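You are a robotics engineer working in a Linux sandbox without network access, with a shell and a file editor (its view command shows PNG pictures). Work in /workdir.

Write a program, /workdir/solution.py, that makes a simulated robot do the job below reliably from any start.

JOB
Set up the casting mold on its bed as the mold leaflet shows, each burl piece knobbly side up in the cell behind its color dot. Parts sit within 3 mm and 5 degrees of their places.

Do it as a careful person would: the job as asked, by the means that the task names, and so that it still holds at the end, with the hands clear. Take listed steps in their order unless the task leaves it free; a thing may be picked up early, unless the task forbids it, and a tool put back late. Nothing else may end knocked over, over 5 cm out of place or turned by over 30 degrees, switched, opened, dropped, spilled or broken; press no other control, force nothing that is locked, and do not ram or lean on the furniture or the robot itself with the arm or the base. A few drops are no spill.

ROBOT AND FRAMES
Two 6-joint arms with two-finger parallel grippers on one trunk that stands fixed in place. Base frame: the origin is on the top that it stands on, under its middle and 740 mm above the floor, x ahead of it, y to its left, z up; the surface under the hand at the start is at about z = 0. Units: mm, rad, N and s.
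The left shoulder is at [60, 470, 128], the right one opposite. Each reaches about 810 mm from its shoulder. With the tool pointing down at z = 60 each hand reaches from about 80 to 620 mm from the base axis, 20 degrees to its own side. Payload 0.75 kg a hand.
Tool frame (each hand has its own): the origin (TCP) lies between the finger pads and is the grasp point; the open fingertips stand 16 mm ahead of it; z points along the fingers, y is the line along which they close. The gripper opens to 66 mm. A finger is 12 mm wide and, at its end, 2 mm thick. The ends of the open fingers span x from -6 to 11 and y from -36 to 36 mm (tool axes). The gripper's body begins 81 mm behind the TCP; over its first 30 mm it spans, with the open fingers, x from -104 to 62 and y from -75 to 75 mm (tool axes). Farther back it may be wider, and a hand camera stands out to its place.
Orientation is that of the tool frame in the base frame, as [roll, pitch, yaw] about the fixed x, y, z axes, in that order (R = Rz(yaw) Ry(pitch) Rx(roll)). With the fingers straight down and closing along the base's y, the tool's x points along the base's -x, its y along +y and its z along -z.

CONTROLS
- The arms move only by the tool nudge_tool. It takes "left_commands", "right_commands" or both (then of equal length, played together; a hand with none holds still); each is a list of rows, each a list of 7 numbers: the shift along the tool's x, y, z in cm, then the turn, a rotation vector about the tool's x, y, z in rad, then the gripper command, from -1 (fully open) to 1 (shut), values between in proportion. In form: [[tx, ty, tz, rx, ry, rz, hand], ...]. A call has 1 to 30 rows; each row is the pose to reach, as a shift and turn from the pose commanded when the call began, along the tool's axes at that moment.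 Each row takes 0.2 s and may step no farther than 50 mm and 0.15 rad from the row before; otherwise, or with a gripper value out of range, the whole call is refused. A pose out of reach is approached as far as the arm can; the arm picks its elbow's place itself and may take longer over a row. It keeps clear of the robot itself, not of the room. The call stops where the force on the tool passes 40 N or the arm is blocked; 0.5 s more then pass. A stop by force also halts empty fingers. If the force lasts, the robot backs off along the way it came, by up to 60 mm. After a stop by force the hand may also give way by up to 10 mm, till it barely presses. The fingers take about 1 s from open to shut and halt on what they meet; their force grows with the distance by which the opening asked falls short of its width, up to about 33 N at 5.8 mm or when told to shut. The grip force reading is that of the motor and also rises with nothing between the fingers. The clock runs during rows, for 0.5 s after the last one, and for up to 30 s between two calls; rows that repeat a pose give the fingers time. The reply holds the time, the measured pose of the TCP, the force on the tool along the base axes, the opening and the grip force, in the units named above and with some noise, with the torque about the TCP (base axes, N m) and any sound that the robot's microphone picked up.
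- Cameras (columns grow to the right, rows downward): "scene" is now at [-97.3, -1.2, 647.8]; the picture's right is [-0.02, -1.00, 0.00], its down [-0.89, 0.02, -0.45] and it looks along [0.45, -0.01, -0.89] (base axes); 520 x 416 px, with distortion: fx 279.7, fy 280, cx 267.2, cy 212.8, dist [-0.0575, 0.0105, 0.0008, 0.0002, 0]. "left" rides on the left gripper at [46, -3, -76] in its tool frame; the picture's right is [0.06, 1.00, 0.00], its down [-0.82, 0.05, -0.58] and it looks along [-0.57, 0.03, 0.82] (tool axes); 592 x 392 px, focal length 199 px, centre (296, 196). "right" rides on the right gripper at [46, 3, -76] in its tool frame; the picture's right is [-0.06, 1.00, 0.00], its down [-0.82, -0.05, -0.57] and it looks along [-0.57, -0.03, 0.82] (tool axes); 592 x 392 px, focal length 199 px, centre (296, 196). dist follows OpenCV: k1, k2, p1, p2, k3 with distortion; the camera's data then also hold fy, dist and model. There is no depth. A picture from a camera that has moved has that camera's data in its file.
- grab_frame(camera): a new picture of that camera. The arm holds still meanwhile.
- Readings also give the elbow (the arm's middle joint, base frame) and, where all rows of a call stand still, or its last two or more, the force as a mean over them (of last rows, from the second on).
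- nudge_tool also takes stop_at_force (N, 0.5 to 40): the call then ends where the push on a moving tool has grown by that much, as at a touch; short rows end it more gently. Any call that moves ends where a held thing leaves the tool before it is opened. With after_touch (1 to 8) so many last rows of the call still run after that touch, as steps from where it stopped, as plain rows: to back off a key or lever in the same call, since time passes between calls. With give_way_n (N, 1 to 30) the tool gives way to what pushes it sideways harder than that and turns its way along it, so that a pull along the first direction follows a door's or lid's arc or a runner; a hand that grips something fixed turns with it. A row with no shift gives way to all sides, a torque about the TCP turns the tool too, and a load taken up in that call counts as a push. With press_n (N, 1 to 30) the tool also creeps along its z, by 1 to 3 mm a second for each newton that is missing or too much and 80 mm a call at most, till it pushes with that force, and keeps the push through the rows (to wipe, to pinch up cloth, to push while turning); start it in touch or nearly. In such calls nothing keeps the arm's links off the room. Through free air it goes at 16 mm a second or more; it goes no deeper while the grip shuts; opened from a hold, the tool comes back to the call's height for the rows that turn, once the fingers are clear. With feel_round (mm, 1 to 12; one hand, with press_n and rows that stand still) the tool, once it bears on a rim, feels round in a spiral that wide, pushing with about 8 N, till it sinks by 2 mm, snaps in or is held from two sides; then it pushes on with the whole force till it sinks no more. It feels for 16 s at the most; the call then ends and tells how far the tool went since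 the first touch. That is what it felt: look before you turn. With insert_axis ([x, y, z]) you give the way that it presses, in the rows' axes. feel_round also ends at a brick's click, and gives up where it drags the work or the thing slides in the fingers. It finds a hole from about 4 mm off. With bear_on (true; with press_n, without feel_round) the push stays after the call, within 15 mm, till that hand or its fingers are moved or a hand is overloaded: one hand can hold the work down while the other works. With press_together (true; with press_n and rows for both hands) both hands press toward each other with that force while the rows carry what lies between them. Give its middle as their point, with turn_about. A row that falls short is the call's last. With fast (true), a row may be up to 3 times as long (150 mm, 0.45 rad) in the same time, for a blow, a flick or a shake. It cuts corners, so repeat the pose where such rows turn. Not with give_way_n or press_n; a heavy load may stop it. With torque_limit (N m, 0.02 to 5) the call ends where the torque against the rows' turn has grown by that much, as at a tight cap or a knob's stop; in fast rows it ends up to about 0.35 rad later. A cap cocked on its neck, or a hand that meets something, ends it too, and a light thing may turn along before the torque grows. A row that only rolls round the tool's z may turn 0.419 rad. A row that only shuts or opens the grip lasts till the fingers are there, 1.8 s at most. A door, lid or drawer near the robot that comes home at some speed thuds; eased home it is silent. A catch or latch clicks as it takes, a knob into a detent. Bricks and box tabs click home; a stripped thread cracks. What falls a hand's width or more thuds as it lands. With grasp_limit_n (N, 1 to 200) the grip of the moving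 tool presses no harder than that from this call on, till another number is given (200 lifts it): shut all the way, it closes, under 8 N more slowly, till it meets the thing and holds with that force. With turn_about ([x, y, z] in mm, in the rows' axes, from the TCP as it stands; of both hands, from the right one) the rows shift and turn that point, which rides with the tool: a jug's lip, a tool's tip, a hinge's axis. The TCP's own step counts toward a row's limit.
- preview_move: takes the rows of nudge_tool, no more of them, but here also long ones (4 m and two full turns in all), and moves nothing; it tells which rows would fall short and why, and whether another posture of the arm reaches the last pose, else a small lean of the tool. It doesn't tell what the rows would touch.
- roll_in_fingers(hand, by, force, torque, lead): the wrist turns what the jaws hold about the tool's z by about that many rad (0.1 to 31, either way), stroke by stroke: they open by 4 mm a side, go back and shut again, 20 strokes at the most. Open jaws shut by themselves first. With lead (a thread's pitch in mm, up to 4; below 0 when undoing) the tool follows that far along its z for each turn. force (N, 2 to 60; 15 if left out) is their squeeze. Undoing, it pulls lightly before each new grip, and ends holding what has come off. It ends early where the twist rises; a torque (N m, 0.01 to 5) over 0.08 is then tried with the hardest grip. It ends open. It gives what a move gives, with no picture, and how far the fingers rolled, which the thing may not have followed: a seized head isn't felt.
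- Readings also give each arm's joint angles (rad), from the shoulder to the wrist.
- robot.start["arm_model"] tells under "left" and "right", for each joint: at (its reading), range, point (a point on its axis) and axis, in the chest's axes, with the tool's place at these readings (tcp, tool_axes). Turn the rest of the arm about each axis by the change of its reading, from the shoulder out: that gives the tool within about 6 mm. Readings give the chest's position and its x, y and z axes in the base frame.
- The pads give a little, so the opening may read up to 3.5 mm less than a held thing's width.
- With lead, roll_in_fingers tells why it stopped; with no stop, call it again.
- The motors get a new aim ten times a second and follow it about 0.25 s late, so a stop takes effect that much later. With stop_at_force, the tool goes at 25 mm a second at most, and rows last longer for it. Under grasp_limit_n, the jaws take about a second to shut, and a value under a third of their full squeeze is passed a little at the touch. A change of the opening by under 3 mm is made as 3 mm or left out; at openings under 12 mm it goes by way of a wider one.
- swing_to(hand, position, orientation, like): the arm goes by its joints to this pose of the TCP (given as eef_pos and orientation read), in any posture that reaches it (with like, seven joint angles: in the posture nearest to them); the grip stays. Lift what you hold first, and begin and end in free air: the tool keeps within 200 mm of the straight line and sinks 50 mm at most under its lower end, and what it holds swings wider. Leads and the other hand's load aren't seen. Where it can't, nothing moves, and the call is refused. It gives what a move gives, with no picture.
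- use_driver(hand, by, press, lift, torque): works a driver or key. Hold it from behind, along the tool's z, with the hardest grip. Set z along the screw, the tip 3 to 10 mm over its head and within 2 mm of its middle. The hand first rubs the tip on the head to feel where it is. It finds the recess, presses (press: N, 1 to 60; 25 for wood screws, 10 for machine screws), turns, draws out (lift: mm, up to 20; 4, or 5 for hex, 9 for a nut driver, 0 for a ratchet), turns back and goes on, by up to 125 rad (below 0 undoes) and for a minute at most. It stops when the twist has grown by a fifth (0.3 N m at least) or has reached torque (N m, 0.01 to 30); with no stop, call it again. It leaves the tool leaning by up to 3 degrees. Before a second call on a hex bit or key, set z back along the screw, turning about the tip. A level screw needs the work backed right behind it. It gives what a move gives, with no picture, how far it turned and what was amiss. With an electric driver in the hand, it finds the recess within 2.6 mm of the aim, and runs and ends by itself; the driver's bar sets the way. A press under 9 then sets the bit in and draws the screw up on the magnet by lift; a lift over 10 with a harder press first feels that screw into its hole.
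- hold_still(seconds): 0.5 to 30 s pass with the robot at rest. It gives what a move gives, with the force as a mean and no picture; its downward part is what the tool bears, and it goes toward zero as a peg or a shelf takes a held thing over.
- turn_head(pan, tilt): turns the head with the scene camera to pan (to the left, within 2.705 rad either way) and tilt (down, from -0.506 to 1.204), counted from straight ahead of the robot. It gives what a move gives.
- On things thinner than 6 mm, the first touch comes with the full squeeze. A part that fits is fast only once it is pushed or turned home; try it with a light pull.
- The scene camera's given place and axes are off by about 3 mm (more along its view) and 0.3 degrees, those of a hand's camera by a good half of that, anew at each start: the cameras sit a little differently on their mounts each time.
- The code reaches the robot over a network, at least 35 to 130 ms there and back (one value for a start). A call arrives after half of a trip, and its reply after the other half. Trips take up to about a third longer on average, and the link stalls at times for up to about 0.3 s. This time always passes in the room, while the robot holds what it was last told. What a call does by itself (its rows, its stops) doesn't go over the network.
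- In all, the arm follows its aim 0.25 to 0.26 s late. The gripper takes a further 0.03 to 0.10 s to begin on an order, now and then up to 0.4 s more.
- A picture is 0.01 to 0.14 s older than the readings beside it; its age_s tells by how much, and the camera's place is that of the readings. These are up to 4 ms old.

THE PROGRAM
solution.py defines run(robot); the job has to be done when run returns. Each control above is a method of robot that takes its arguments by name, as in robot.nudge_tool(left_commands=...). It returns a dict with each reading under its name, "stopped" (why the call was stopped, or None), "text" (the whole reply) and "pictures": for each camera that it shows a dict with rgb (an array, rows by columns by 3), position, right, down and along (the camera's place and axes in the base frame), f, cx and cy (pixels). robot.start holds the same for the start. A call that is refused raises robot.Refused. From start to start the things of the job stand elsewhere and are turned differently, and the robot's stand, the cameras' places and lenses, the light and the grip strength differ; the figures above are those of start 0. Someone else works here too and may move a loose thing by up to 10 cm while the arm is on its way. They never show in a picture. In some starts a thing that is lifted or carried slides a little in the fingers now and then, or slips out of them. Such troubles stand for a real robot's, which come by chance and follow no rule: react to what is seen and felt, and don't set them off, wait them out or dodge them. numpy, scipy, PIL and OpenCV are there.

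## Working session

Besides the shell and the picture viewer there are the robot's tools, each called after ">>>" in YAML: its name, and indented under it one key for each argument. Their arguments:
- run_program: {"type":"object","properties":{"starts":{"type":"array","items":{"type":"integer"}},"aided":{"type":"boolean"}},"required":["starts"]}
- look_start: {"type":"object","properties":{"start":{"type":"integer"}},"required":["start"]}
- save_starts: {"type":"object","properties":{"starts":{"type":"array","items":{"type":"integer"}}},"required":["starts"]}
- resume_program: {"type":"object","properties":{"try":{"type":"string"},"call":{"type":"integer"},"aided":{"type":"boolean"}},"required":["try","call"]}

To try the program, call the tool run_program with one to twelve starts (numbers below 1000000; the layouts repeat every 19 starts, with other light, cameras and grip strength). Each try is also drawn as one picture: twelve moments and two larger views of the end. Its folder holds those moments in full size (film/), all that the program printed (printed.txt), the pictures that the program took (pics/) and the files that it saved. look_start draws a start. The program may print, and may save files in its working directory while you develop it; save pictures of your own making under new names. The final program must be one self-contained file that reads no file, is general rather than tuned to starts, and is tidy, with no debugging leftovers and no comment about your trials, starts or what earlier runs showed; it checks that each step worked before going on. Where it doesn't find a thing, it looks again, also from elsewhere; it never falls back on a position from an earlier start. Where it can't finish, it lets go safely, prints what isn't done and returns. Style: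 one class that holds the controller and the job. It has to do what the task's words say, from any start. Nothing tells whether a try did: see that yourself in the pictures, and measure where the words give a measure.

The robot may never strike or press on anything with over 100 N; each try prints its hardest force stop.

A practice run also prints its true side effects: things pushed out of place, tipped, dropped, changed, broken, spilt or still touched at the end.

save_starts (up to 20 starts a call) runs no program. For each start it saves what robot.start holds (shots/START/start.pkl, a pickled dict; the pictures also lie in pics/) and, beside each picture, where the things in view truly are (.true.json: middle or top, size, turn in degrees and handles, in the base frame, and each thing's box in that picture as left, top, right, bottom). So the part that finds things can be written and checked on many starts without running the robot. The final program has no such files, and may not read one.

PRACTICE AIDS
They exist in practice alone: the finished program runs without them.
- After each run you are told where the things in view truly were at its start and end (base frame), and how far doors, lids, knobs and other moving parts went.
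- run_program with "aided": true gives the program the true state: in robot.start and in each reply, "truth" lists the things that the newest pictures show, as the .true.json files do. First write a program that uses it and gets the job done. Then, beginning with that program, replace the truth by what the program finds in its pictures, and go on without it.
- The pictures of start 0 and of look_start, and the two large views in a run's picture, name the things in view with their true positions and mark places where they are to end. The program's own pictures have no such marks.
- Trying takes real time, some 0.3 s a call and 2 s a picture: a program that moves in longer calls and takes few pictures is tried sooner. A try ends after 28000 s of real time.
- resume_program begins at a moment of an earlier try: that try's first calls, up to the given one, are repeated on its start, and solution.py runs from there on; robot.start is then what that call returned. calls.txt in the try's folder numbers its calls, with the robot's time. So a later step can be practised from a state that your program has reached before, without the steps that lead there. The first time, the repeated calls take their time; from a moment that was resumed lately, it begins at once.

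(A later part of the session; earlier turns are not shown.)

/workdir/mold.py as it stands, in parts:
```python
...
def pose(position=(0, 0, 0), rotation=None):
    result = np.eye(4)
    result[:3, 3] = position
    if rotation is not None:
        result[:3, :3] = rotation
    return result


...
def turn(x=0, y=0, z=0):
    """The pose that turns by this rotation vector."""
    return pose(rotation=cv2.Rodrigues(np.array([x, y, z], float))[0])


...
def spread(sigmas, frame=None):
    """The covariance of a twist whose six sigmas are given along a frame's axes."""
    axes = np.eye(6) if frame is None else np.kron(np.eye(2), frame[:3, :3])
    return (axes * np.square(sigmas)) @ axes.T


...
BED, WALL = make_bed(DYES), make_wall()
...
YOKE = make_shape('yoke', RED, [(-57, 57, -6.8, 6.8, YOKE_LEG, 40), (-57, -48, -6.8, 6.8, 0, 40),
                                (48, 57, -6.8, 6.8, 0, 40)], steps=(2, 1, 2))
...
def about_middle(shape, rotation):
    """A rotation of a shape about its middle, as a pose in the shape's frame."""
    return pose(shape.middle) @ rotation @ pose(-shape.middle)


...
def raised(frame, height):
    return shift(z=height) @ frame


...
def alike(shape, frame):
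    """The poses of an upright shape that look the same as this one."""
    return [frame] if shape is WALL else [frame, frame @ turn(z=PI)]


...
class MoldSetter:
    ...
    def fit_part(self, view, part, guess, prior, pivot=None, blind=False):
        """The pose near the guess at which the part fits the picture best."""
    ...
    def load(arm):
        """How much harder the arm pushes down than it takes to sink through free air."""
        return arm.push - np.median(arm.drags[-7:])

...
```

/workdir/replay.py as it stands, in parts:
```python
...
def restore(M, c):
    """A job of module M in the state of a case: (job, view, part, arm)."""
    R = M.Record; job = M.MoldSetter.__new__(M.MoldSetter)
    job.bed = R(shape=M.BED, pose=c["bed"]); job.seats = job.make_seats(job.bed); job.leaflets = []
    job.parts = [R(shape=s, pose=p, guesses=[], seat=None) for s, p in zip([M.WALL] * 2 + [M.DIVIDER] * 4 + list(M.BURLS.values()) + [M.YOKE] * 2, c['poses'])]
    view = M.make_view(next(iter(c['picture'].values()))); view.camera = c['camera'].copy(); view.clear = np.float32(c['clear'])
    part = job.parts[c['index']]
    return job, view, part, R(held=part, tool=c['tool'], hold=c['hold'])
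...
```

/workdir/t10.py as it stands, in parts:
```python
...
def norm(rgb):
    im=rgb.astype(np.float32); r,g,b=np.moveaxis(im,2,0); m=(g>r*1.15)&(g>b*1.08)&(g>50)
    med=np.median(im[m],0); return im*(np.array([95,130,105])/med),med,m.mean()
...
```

```bash
cd /workdir && cat > t46.py <<'E'
"""seat checks of walls and yokes against the rival poses with one end propped"""
import sys, glob, pickle, numpy as np, cv2, mold as M, replay
from mold import *
cv2.setNumThreads(1); np.set_printoptions(precision=1,suppress=True)
for f in sorted(glob.glob('tmp/cases_02[345]*.pkl'))[int(sys.argv[1])::2]:
    for c in pickle.load(open(f,'rb')):
        if c['what']!='seat': continue
        job,view,part,arm=replay.restore(M,c)
        if part.shape not in (WALL,YOKE): continue
        seat=min([q for q in job.seats if q.shape is part.shape],key=lambda q:np.linalg.norm(q.pose[:3,3]-c['seat'][:3,3]))
        goal=min(alike(part.shape,seat.pose),key=lambda g:np.abs(g-part.pose).sum())
        span=170 if part.shape is WALL else 82
        out=[]
        for e in (0,1,-1):
            g=raised(goal,abs(e)*seat.depth/2)@about_middle(part.shape,turn(y=e*seat.depth/span))
            q=job.fit_part(view,part,g,spread((.7,.4 if part.shape is WALL else .9,.2,.005,.002,.004 if part.shape is WALL else .012),goal))
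            out.append(q)
        m=[q.cover-q.extent/2 for q in out]
        print(f[10:-4],c['n'],seat.name,[f'{q.matched:.0f}/{q.expected}' for q in out],'d %.1f'%(m[0]-max(m[1:])), 'ds %.2f'%(out[0].share-max(q.share for q in out[1:])))
E
export OPENBLAS_NUM_THREADS=1; python t46.py 0 > tmp/o0 & python t46.py 1 > tmp/o1; wait; cat tmp/o0 tmp/o1 | sort -k1,1 -k2,2n | cut -c1-120
```

```text
023_start17 108 near wall ['141/154', '160/186', '141/196'] d -1.7 ds 0.05
023_start17 186 far wall ['199/216', '168/226', '167/234'] d 16.9 ds 0.18
023_start17 601 far wall ['43/46', '43/50', '28/72'] d 1.2 ds 0.08
023_start17 601 near wall ['167/177', '231/274', '220/249'] d -11.3 ds 0.06
023_start17 863 left yoke ['98/149', '95/182', '80/184'] d 16.0 ds 0.14
023_start17 949 right yoke ['150/192', '111/197', '102/194'] d 27.2 ds 0.22
023_start17 954 far wall ['27/30', '23/28', '21/46'] d 0.6 ds 0.08
023_start17 954 left yoke ['119/170', '108/202', '96/172'] d 8.3 ds 0.14
023_start17 954 near wall ['189/198', '186/216', '168/193'] d 6.9 ds 0.08
023_start17 954 right yoke ['64/71', '47/87', '38/83'] d 18.1 ds 0.36
023_start18 111 near wall ['161/170', '150/208', '165/200'] d 8.4 ds 0.12
023_start18 187 far wall ['163/180', '147/216', '152/198'] d 17.4 ds 0.14
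023_start18 913 left yoke ['167/222', '100/203', '109/197'] d 15.3 ds 0.20
023_start18 999 right yoke ['144/194', '101/195', '132/205'] d 12.6 ds 0.10
023_start18 1002 far wall ['84/88', '75/92', '88/104'] d 2.0 ds 0.10
023_start18 1002 left yoke ['145/183', '113/173', '135/209'] d 12.4 ds 0.14
023_start18 1002 near wall ['113/117', '169/199', '166/201'] d -6.1 ds 0.12
023_start18 1002 right yoke ['109/123', '97/127', '84/132'] d 9.4 ds 0.12
023_start2 115 near wall ['151/163', '163/193', '145/193'] d 3.6 ds 0.08
023_start2 199 far wall ['163/175', '144/199', '153/186'] d 13.6 ds 0.11
023_start2 811 far wall ['114/119', '105/117', '116/146'] d 4.1 ds 0.06
023_start2 811 near wall ['180/188', '249/278', '234/280'] d -16.4 ds 0.06
023_start2 970 left yoke ['123/181', '109/195', '99/177'] d 6.8 ds 0.12
023_start2 1059 right yoke ['151/196', '123/205', '105/194'] d 20.6 ds 0.17
023_start2 1062 far wall ['79/84', '77/94', '95/114'] d 0.9 ds 0.11
023_start2 1062 left yoke ['157/197', '137/208', '108/174'] d 14.2 ds 0.14
023_start2 1062 near wall ['115/125', '168/188', '168/195'] d -10.0 ds 0.03
023_start2 1062 right yoke ['93/118', '75/128', '88/109'] d 1.0 ds -0.02
023_start3 129 near wall ['140/154', '154/201', '164/193'] d -2.6 ds 0.06
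023_start3 205 far wall ['165/178', '148/206', '154/189'] d 15.5 ds 0.11
023_start3 619 far wall ['111/122', '106/124', '106/153'] d 2.7 ds 0.06
023_start3 619 near wall ['183/194', '249/284', '242/293'] d -14.5 ds 0.07
023_start3 628 far wall ['113/123', '109/127', '109/156'] d 3.4 ds 0.06
023_start3 628 near wall ['184/196', '247/286', '240/290'] d -10.3 ds 0.08
023_start3 639 far wall ['116/123', '113/126', '109/156'] d 1.8 ds 0.04
023_start3 639 near wall ['184/197', '247/283', '240/290'] d -16.3 ds 0.06
023_start3 648 far wall ['115/124', '112/127', '108/153'] d 2.5 ds 0.04
023_start3 648 near wall ['188/197', '248/284', '242/289'] d -13.3 ds 0.08
023_start3 659 far wall ['114/123', '110/126', '108/154'] d 3.4 ds 0.05
023_start3 659 near wall ['187/199', '246/285', '237/289'] d -12.9 ds 0.08
023_start3 670 far wall ['114/123', '110/126', '109/155'] d 2.1 ds 0.05
023_start3 670 near wall ['185/196', '249/285', '236/287'] d -14.8 ds 0.07
023_start3 681 far wall ['114/123', '109/126', '110/153'] d 3.5 ds 0.06
023_start3 681 near wall ['185/197', '248/286', '240/291'] d -15.9 ds 0.07
023_start3 692 far wall ['114/122', '110/125', '108/155'] d 1.0 ds 0.05
023_start3 692 near wall ['183/198', '248/285', '243/292'] d -17.1 ds 0.05
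023_start3 703 far wall ['114/123', '111/128', '109/154'] d 3.7 ds 0.06
023_start3 703 near wall ['187/197', '247/286', '237/290'] d -12.7 ds 0.08
023_start3 714 far wall ['115/123', '112/127', '106/153'] d 2.1 ds 0.05
023_start3 714 near wall ['187/196', '246/283', '240/291'] d -13.8 ds 0.08
023_start3 725 far wall ['114/123', '109/128', '106/151'] d 1.8 ds 0.07
023_start3 725 near wall ['187/197', '247/287', '237/289'] d -11.2 ds 0.09
023_start3 736 far wall ['115/123', '110/125', '110/155'] d 2.5 ds 0.05
023_start3 736 near wall ['185/199', '249/283', '240/292'] d -16.8 ds 0.05
023_start3 747 far wall ['114/123', '112/127', '109/155'] d 0.4 ds 0.05
023_start3 747 near wall ['182/196', '248/287', '239/292'] d -15.1 ds 0.07
023_start3 758 far wall ['112/123', '110/127', '110/153'] d 0.9 ds 0.04
023_start3 758 near wall ['263/285', '244/282', '239/292'] d 7.8 ds 0.06
024_start19 109 near wall ['148/168', '151/204', '168/199'] d -3.8 ds 0.04
024_start19 182 far wall ['165/183', '143/209', '158/195'] d 15.0 ds 0.09
024_start19 916 left yoke ['118/166', '98/185', '108/195'] d 8.4 ds 0.16
024_start19 990 right yoke ['149/201', '133/210', '111/212'] d 11.6 ds 0.11
024_start19 993 far wall ['80/85', '78/94', '97/118'] d 1.1 ds 0.11
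024_start19 993 left yoke ['141/186', '98/176', '135/212'] d 12.0 ds 0.12
024_start19 993 near wall ['109/122', '157/198', '152/192'] d -5.7 ds 0.09
024_start19 993 right yoke ['98/119', '80/134', '88/119'] d 6.2 ds 0.08
024_start22 107 near wall ['153/158', '162/192', '145/192'] d 7.7 ds 0.12
024_start22 171 far wall ['174/181', '158/211', '162/196'] d 21.4 ds 0.13
024_start22 878 left yoke ['115/155', '117/193', '105/189'] d 8.4 ds 0.14
024_start22 955 right yoke ['149/191', '114/196', '127/202'] d 14.0 ds 0.15
024_start22 958 far wall ['79/83', '74/93', '92/116'] d 1.7 ds 0.16
024_start22 958 left yoke ['155/199', '105/178', '131/213'] d 15.0 ds 0.16
024_start22 958 near wall ['110/121', '164/191', '166/198'] d -11.2 ds 0.04
024_start22 958 right yoke ['94/108', '94/120', '86/134'] d -1.1 ds 0.08
024_start25 117 near wall ['145/153', '140/173', '129/187'] d 16.1 ds 0.14
024_start25 188 far wall ['213/223', '235/264', '220/275'] d -1.5 ds 0.07
024_start25 604 far wall ['111/117', '104/122', '116/148'] d 4.2 ds 0.10
024_start25 604 near wall ['177/186', '243/274', '231/278'] d -14.3 ds 0.07
024_start25 886 left yoke ['118/162', '107/199', '97/181'] d 11.6 ds 0.19
024_start25 970 right yoke ['149/206', '143/204', '117/211'] d 0.9 ds 0.02
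024_start25 974 far wall ['83/88', '74/89', '84/99'] d 4.1 ds 0.09
024_start25 974 left yoke ['150/192', '130/216', '112/178'] d 11.8 ds 0.15
024_start25 974 near wall ['113/123', '171/206', '170/198'] d -12.8 ds 0.06
024_start25 974 right yoke ['110/130', '92/140', '104/129'] d 3.6 ds 0.04
024_start28 103 near wall ['124/164', '144/201', '126/199'] d -4.3 ds 0.04
024_start28 172 far wall ['164/187', '150/209', '153/196'] d 11.5 ds 0.10
024_start28 844 left yoke ['157/211', '110/214', '128/213'] d 18.8 ds 0.14
024_start28 918 right yoke ['126/155', '100/158', '127/186'] d 8.7 ds 0.13
024_start28 921 far wall ['81/87', '77/93', '95/117'] d 1.7 ds 0.10
024_start28 921 left yoke ['130/198', '104/185', '123/217'] d 8.9 ds 0.09
024_start28 921 near wall ['106/125', '169/195', '166/195'] d -14.5 ds -0.02
024_start28 921 right yoke ['91/116', '87/120', '74/133'] d 4.2 ds 0.06
024_start33 188 near wall ['140/147', '121/148', '96/169'] d 18.9 ds 0.14
024_start33 277 far wall ['154/160', '168/194', '169/197'] d 4.1 ds 0.10
024_start33 909 left yoke ['130/182', '104/197', '122/208'] d 14.0 ds 0.12
024_start33 989 right yoke ['153/185', '118/193', '107/188'] d 24.0 ds 0.22
024_start33 994 far wall ['74/81', '66/86', '81/103'] d 3.2 ds 0.13
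024_start33 994 left yoke ['132/200', '92/184', '112/211'] d 13.1 ds 0.13
024_start33 994 near wall ['112/124', '175/206', '169/191'] d -14.2 ds 0.02
024_start33 994 right yoke ['102/126', '101/127', '90/142'] d 2.1 ds 0.01
025_start16 133 near wall ['149/167', '154/198', '144/191'] d 9.8 ds 0.12
025_start16 249 far wall ['171/197', '197/239', '181/235'] d -4.9 ds 0.04
025_start16 280 far wall ['124/135', '117/136', '118/164'] d 3.4 ds 0.06
025_start16 280 near wall ['189/230', '240/306', '224/307'] d -9.6 ds 0.04
025_start16 381 far wall ['111/133', '107/133', '108/162'] d 1.3 ds 0.03
025_start16 381 near wall ['174/219', '234/305', '227/310'] d -12.7 ds 0.03
025_start16 614 far wall ['110/129', '107/132', '113/167'] d 3.4 ds 0.05
025_start16 614 near wall ['156/200', '220/286', '210/290'] d -16.3 ds 0.01
025_start16 762 far wall ['109/119', '108/124', '113/160'] d 2.2 ds 0.05
025_start16 762 near wall ['171/191', '224/273', '210/272'] d -4.9 ds 0.07
025_start16 1010 far wall ['107/123', '95/122', '108/152'] d 5.7 ds 0.09
025_start16 1010 near wall ['145/189', '197/268', '178/269'] d -8.8 ds 0.03
025_start16 1132 right yoke ['119/160', '123/172', '100/154'] d -0.1 ds 0.03
025_start16 1211 left yoke ['90/138', '103/161', '103/169'] d 3.6 ds 0.01
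025_start16 1214 far wall ['77/83', '80/90', '85/107'] d -1.5 ds 0.03
025_start16 1214 left yoke ['136/193', '127/210', '107/188'] d 11.0 ds 0.10
025_start16 1214 near wall ['105/123', '166/198', '166/201'] d -10.8 ds 0.02
025_start16 1214 right yoke ['99/110', '86/136', '102/121'] d -4.2 ds 0.06
025_start9 131 near wall ['145/160', '181/187', '146/190'] d -18.7 ds -0.06
025_start9 271 near wall ['270/313', '287/309', '249/319'] d -13.3 ds -0.07
025_start9 411 far wall ['170/182', '150/218', '151/191'] d 23.2 ds 0.14
025_start9 441 far wall ['130/134', '119/133', '124/164'] d 3.7 ds 0.08
025_start9 441 near wall ['268/316', '297/315', '252/323'] d -17.7 ds -0.09
025_start9 552 far wall ['132/137', '116/134', '125/164'] d 7.4 ds 0.10
025_start9 552 near wall ['285/303', '265/306', '261/314'] d 12.1 ds 0.08
025_start9 916 far wall ['114/117', '109/123', '113/146'] d 4.9 ds 0.09
025_start9 916 near wall ['267/276', '245/271', '237/278'] d 11.9 ds 0.06
025_start9 1029 far wall ['114/118', '109/121', '118/149'] d 3.4 ds 0.07
025_start9 1029 near wall ['185/191', '250/276', '240/281'] d -13.8 ds 0.06
025_start9 1303 far wall ['115/119', '107/120', '114/147'] d 3.3 ds 0.08
025_start9 1303 near wall ['178/187', '241/279', '227/275'] d -13.5 ds 0.09
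025_start9 1377 left yoke ['140/169', '127/194', '128/192'] d 13.5 ds 0.16
025_start9 1452 right yoke ['146/188', '124/202', '119/189'] d 13.9 ds 0.15
025_start9 1455 far wall ['82/90', '79/94', '92/110'] d 0.6 ds 0.08
025_start9 1455 left yoke ['145/190', '108/175', '127/208'] d 12.1 ds 0.15
025_start9 1455 near wall ['112/119', '173/192', '172/187'] d -13.9 ds 0.02
025_start9 1455 right yoke ['103/117', '94/119', '82/131'] d 9.3 ds 0.09
```

```bash
cd /workdir && for r in 025_start32 025_start5; do echo == $r; grep -E "RECOVER|plan divider|grip|RELAY|TEXT|ident div" runs/$r/dbg.txt | cut -c1-190 | sed -n 3,42p; done
```

```text
== 025_start32
[87 154s]   grip left 11.2 of 12.0 [-0.   0.2 -0.3 -0.1  0.1  0.1]
[152 259s]   grip left 45.4 of 46.0 [-0.1 -0.  -0.4 -0.4  0.   0.1]
[166 283s]   grip right 11.2 of 12.0 [ 0.1  0.6 -0.7 -0.  -0.4  0.3]
[168 286s] RELAY [146.98  18.66]
[211 358s]   grip left 11.2 of 12.0 [ 0.1  0.9 -1.9  0.2 -0.2  0. ]
[261 448s] plan divider [ 134. -243.] right divider 4 cost 11 lean 10 w 8.0 0.2s
[267 462s]   ident divider True 2 ['145/161', '68/156'] [ 2.38  2.66  0.38 -0.08  0.2   0.15] z 5.4 up [ 0.2   0.08 57.3 ]
[267 462s] plan divider [ 137. -241.] right divider 4 cost 12 lean 10 w 8.0 0.2s
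[269 464s]   ident divider True 1 ['154/166'] [-0.02  0.16  0.43 -0.16  0.3   0.1 ] z 5.8 up [ 0.5   0.25 57.3 ]
[281 481s]   grip right 6.8 of 8.0 [-0.1 -0.4 -0.3 -0.  -0.3  0. ]
[286 488s] RECOVER TEST DROP
[294 507s] plan divider [ 121. -201.] right divider 4 cost 12 lean 10 w 8.0 0.2s
[298 516s]   ident divider True 2 ['154/166', '39/161'] [ 1.44  1.87  0.29  0.07 -0.24  0.02] z 5.3 up [-0.24 -0.07 57.3 ]
[298 516s] plan divider [ 123. -199.] right divider 4 cost 12 lean 0 w 8.0 0.2s
[300 517s]   ident divider True 1 ['108/128'] [ 0.1  -0.13  0.23 -0.01  0.02  0.16] z 5.5 up [-0.22 -0.06 57.3 ]
[312 535s]   grip right 6.8 of 8.0 [ 0.  -0.1 -0.4 -0.1  0.2 -0.1]
[372 625s] plan divider [ 108. -159.] right divider 3 cost 19 lean 10 w 8.0 0.2s
[375 628s]   ident divider True 2 ['156/166', '46/163'] [ 2.01  1.34  0.18  0.08 -0.25  0.61] z 5.2 up [-0.25 -0.08 57.3 ]
[375 628s] plan divider [ 110. -157.] right divider 3 cost 19 lean 10 w 8.0 0.1s
[377 630s]   ident divider True 1 ['152/166'] [ 0.2   0.21  0.14  0.03 -0.19  0.17] z 5.3 up [-0.43 -0.12 57.3 ]
[389 648s]   grip right 6.8 of 8.0 [-0.3 -0.6 -0.9 -0.2  0.  -0.1]
[394 655s] RECOVER TEST DROP
[401 670s] plan divider [  95. -117.] right divider 3 cost 17 lean 10 w 8.0 0.1s
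[406 682s]   ident divider True 2 ['153/162', '66/162'] [ 2.51  1.72  0.19 -0.11  0.28  0.33] z 5.2 up [ 0.28  0.11 57.3 ]
[406 682s] plan divider [  98. -116.] right divider 3 cost 17 lean 10 w 8.0 0.1s
[408 684s]   ident divider True 1 ['159/166'] [-0.37 -0.1   0.07 -0.11  0.14 -0.11] z 5.3 up [ 0.42  0.22 57.3 ]
[420 701s]   grip right 6.8 of 8.0 [-0.3 -0.6 -0.4 -0.  -0.   0.1]
[480 797s] plan divider [ 137. -252.] right FALLEN cost 9 lean -0 w 39.0 0.0s
[484 806s]   ident divider True 6 ['142/164', '142/164', '123/166'] [  16.    -37.1    -2.01 -164.13  -50.96   -0.84] z 7.0 up [-17.23  54.04   8.12]
[484 806s] plan divider [ 153. -290.] right FALLEN cost 16 lean 0 w 39.0 0.0s
[486 808s]   ident divider True 1 ['135/166'] [ 0.56 -0.6  -0.17  0.03  0.06 -0.16] z 6.8 up [-17.07  54.08   8.17]
[496 826s]   grip right 45.4 of 39.0 [ 0.1  0.3 -0.7  0.3  0.3 -0.1]
[496 826s] RECOVER the fingers missed the divider
[506 849s] plan divider [  94. -182.] right FALLEN cost 17 lean 0 w 39.0 0.0s
[511 859s]   ident divider True 6 ['138/154', '106/119', '94/154'] [-0.87  7.03 17.72 -1.76  2.18 -1.13] z 21.7 up [ 22.02 -52.89   0.76]
[511 859s] plan divider [  93. -175.] right FALLEN cost 4 lean 0 w 39.0 0.0s
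[513 860s]   ident divider True 1 ['87/106'] [ 0.12  0.61 -0.3  -0.03  0.06  0.16] z 21.4 up [ 22.18 -52.83   0.75]
[522 873s]   grip right 38.9 of 39.0 [-0.2 -0.3 -0.3  0.2 -0.1  0.1]
[537 902s]   grip left 6.8 of 8.0 [-0.9 -1.6 -1.8 -0.1  0.  -0.2]
[539 905s] RELAY [143.01   6.14]
== 025_start5
[80 132s]   grip left 11.2 of 12.0 [-0.5  0.7 -0.6  0.4  0.2 -0.3]
[140 234s]   grip left 45.5 of 46.0 [ 0.1 -0.2 -0.2  0.1 -0.1 -0.2]
[153 254s]   grip right 11.2 of 12.0 [ 2.6  0.5 -0.1  0.1 -0.2 -0.2]
[155 257s] RELAY [383.3  -99.17]
[193 314s]   grip right 11.2 of 12.0 [-0.8  0.7 -1.8  0.5 -0.2  0.2]
[243 394s] plan divider [ 145. -165.] right divider 4 cost 8 lean 0 w 8.0 0.2s
[247 398s]   ident divider True 2 ['123/128', '39/138'] [0.43 0.62 0.06 0.03 0.07 0.31] z 5.1 up [ 0.07 -0.03 57.3 ]
[247 398s] plan divider [ 145. -164.] right divider 4 cost 8 lean 0 w 8.0 0.2s
[249 400s]   ident divider True 1 ['175/185'] [-0.16  0.09  0.09  0.21  0.03 -0.14] z 5.2 up [ 0.1  -0.23 57.3 ]
[261 417s]   grip right 7.0 of 8.0 [-0.6 -1.1 -0.6 -0.1 -0.  -0.4]
[266 424s] RECOVER TEST DROP
[273 442s] plan divider [ 139. -177.] right divider 4 cost 11 lean 0 w 8.0 0.2s
[277 453s]   ident divider True 14 ['103/163', '75/114', '53/82'] [-17.05 -27.12  13.64 -84.45  29.72  -2.16] z 13.6 up [20.31 53.58  0.49]
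[277 453s] plan divider [ 122. -204.] right FALLEN cost 24 lean 0 w 39.0 0.0s
[281 457s]   ident divider True 7 ['112/162', '99/159', '64/111'] [ 12.06  25.01  16.67 161.95 -61.18   2.46] z 30.3 up [-20.14 -53.26   6.38]
[290 474s]   grip right 16.9 of 39.0 [ 1.3  2.1  3.2  1.1 -0.5 -0.4]
[290 474s] RECOVER the fingers missed the divider
[298 493s] plan divider [ 112. -246.] right divider 4 cost 10 lean 0 w 8.0 0.2s
[303 506s]   ident divider True 2 ['117/128', '37/102'] [0.76 0.76 0.18 0.01 0.03 0.15] z 5.2 up [ 0.03 -0.01 57.3 ]
[303 506s] plan divider [ 113. -245.] right divider 4 cost 10 lean 0 w 8.0 0.2s
[305 507s]   ident divider True 1 ['117/128'] [-0.25 -0.14  0.18  0.06  0.16 -0.  ] z 5.4 up [ 0.18 -0.07 57.3 ]
[317 525s]   grip right 7.0 of 8.0 [-0.3  0.  -0.3 -0.1 -0.3 -0. ]
[381 627s] plan divider [  96. -287.] right divider 3 cost 16 lean 10 w 8.0 0.2s
[384 631s]   ident divider True 2 ['144/166', '65/159'] [ 1.37  0.33 -0.08  0.04 -0.03 -0.37] z 4.9 up [-0.03 -0.04 57.3 ]
[384 631s] plan divider [  97. -287.] right divider 3 cost 16 lean 10 w 8.0 0.1s
[386 632s]   ident divider True 1 ['145/166'] [ 0.09 -0.19  0.06  0.03 -0.04  0.07] z 5.0 up [-0.07 -0.07 57.3 ]
[398 650s]   grip right 7.0 of 8.0 [ 0.1  0.3 -0.7 -0.2 -0.  -0. ]
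[403 658s] RECOVER TEST DROP
[410 673s] plan divider [  89. -285.] right divider 3 cost 19 lean 10 w 8.0 0.2s
[414 683s]   ident divider True 2 ['145/166', '66/161'] [ 1.62  0.51 -0.08  0.05 -0.03 -0.48] z 4.9 up [-0.03 -0.05 57.3 ]
[414 683s] plan divider [  91. -284.] right divider 3 cost 19 lean 10 w 8.0 0.1s
[416 684s]   ident divider True 1 ['190/223'] [-0.02 -0.24  0.02  0.01 -0.02 -0.  ] z 4.9 up [-0.05 -0.06 57.3 ]
[428 702s]   grip right 7.0 of 8.0 [ 0.6 -0.2 -0.9 -0.1 -0.3 -0. ]
[481 778s] plan divider [ 134. -192.] left divider 1 cost inf lean 0 w 8.0 0.5s
[484 782s]   ident divider True 6 ['167/190', '166/190', '135/190'] [-0.58  1.86  5.39  0.82 -1.02 -0.26] z 5.4 up [-1.02 -0.82 57.29]
[484 782s] plan divider [ 134. -190.] left divider 1 cost inf lean 0 w 8.0 0.5s
[484 782s] RECOVER there is no way to move the divider
[491 797s] plan divider [ 134. -193.] left divider 1 cost inf lean 0 w 8.0 0.5s
[495 806s]   ident divider True 14 ['167/189', '132/148', '135/190'] [ 0.58  2.63  0.07  0.08 -0.07 -0.47] z 0.1 up [-0.07 -0.08 57.3 ]
[495 806s] plan divider [ 135. -190.] left divider 1 cost inf lean 0 w 8.0 0.5s
```

```bash
cd /workdir && python - <<'E'
import cv2,numpy as np
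a=cv2.imread('runs/025_start32/dbg/0484_id.jpg'); b=cv2.imread('runs/025_start5/dbg/0484_id.jpg'); c=cv2.imread('runs/025_start5/dbg/0281_id.jpg'); d=cv2.imread('runs/025_start32/dbg/0511_id.jpg')
f=lambda x:x[:520,230:950]
cv2.imwrite('tmp/z.png',np.vstack([np.hstack([f(a),f(b)]),np.hstack([f(c),f(d)])]))
E
```

```text
(no output)
```

View /workdir/tmp/z.png

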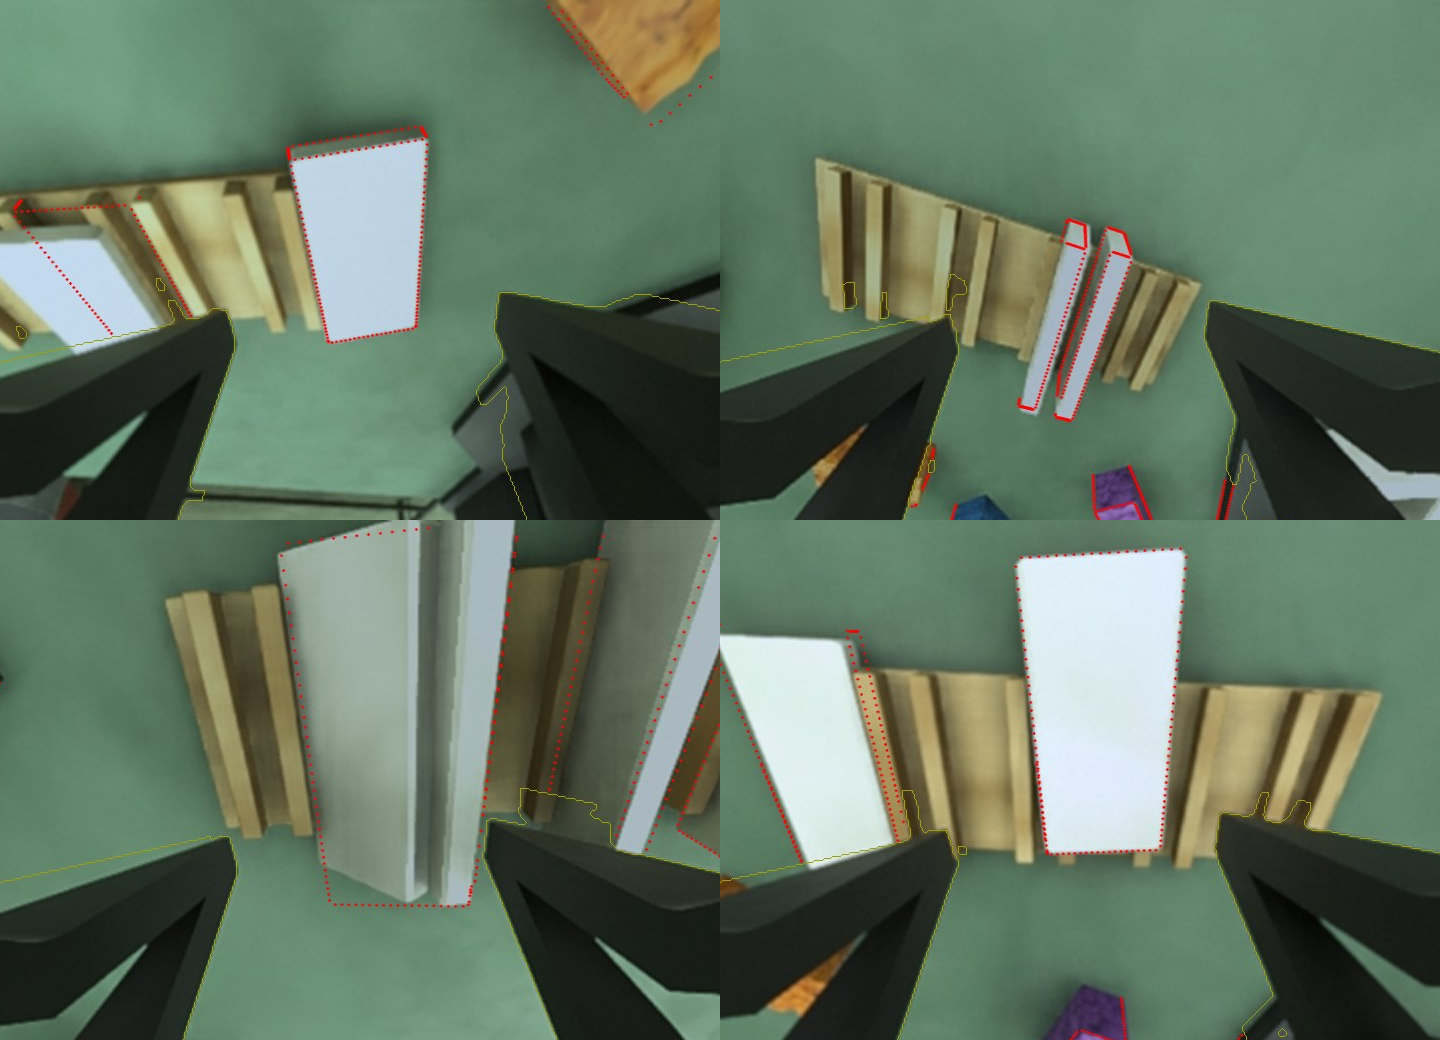

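```bash
cd /workdir && grep -l "" runs/0*/dbg.txt | wc -l; grep -HE "slipped|left the|leaves|thud" runs/0*/dbg.txt | grep -v "^runs/025\|^runs/021\|^runs/019\|^runs/016" | cut -c1-260 | head -30
```

```text
44
runs/018_start9/dbg.txt:[56 87s] RECOVER Trouble('the left arm stopped: stopped in row 7 (left hand): the held thing left the tool; the commanded pose is now the measured one')
runs/018_start9/dbg.txt:[157 257s] RECOVER Trouble('the left arm stopped: stopped in row 5 (left hand): the held thing left the tool; the commanded pose is now the measured one')
runs/024_start25/dbg.txt:[596 993s] RECOVER the right arm stopped: stopped in row 9 (right hand): the held thing left the tool; the commanded pose is now the measured one
runs/024_start33/dbg.txt:[61 104s] RECOVER the left arm stopped: stopped in row 4 (left hand): the held thing left the tool; the commanded pose is now the measured one
```

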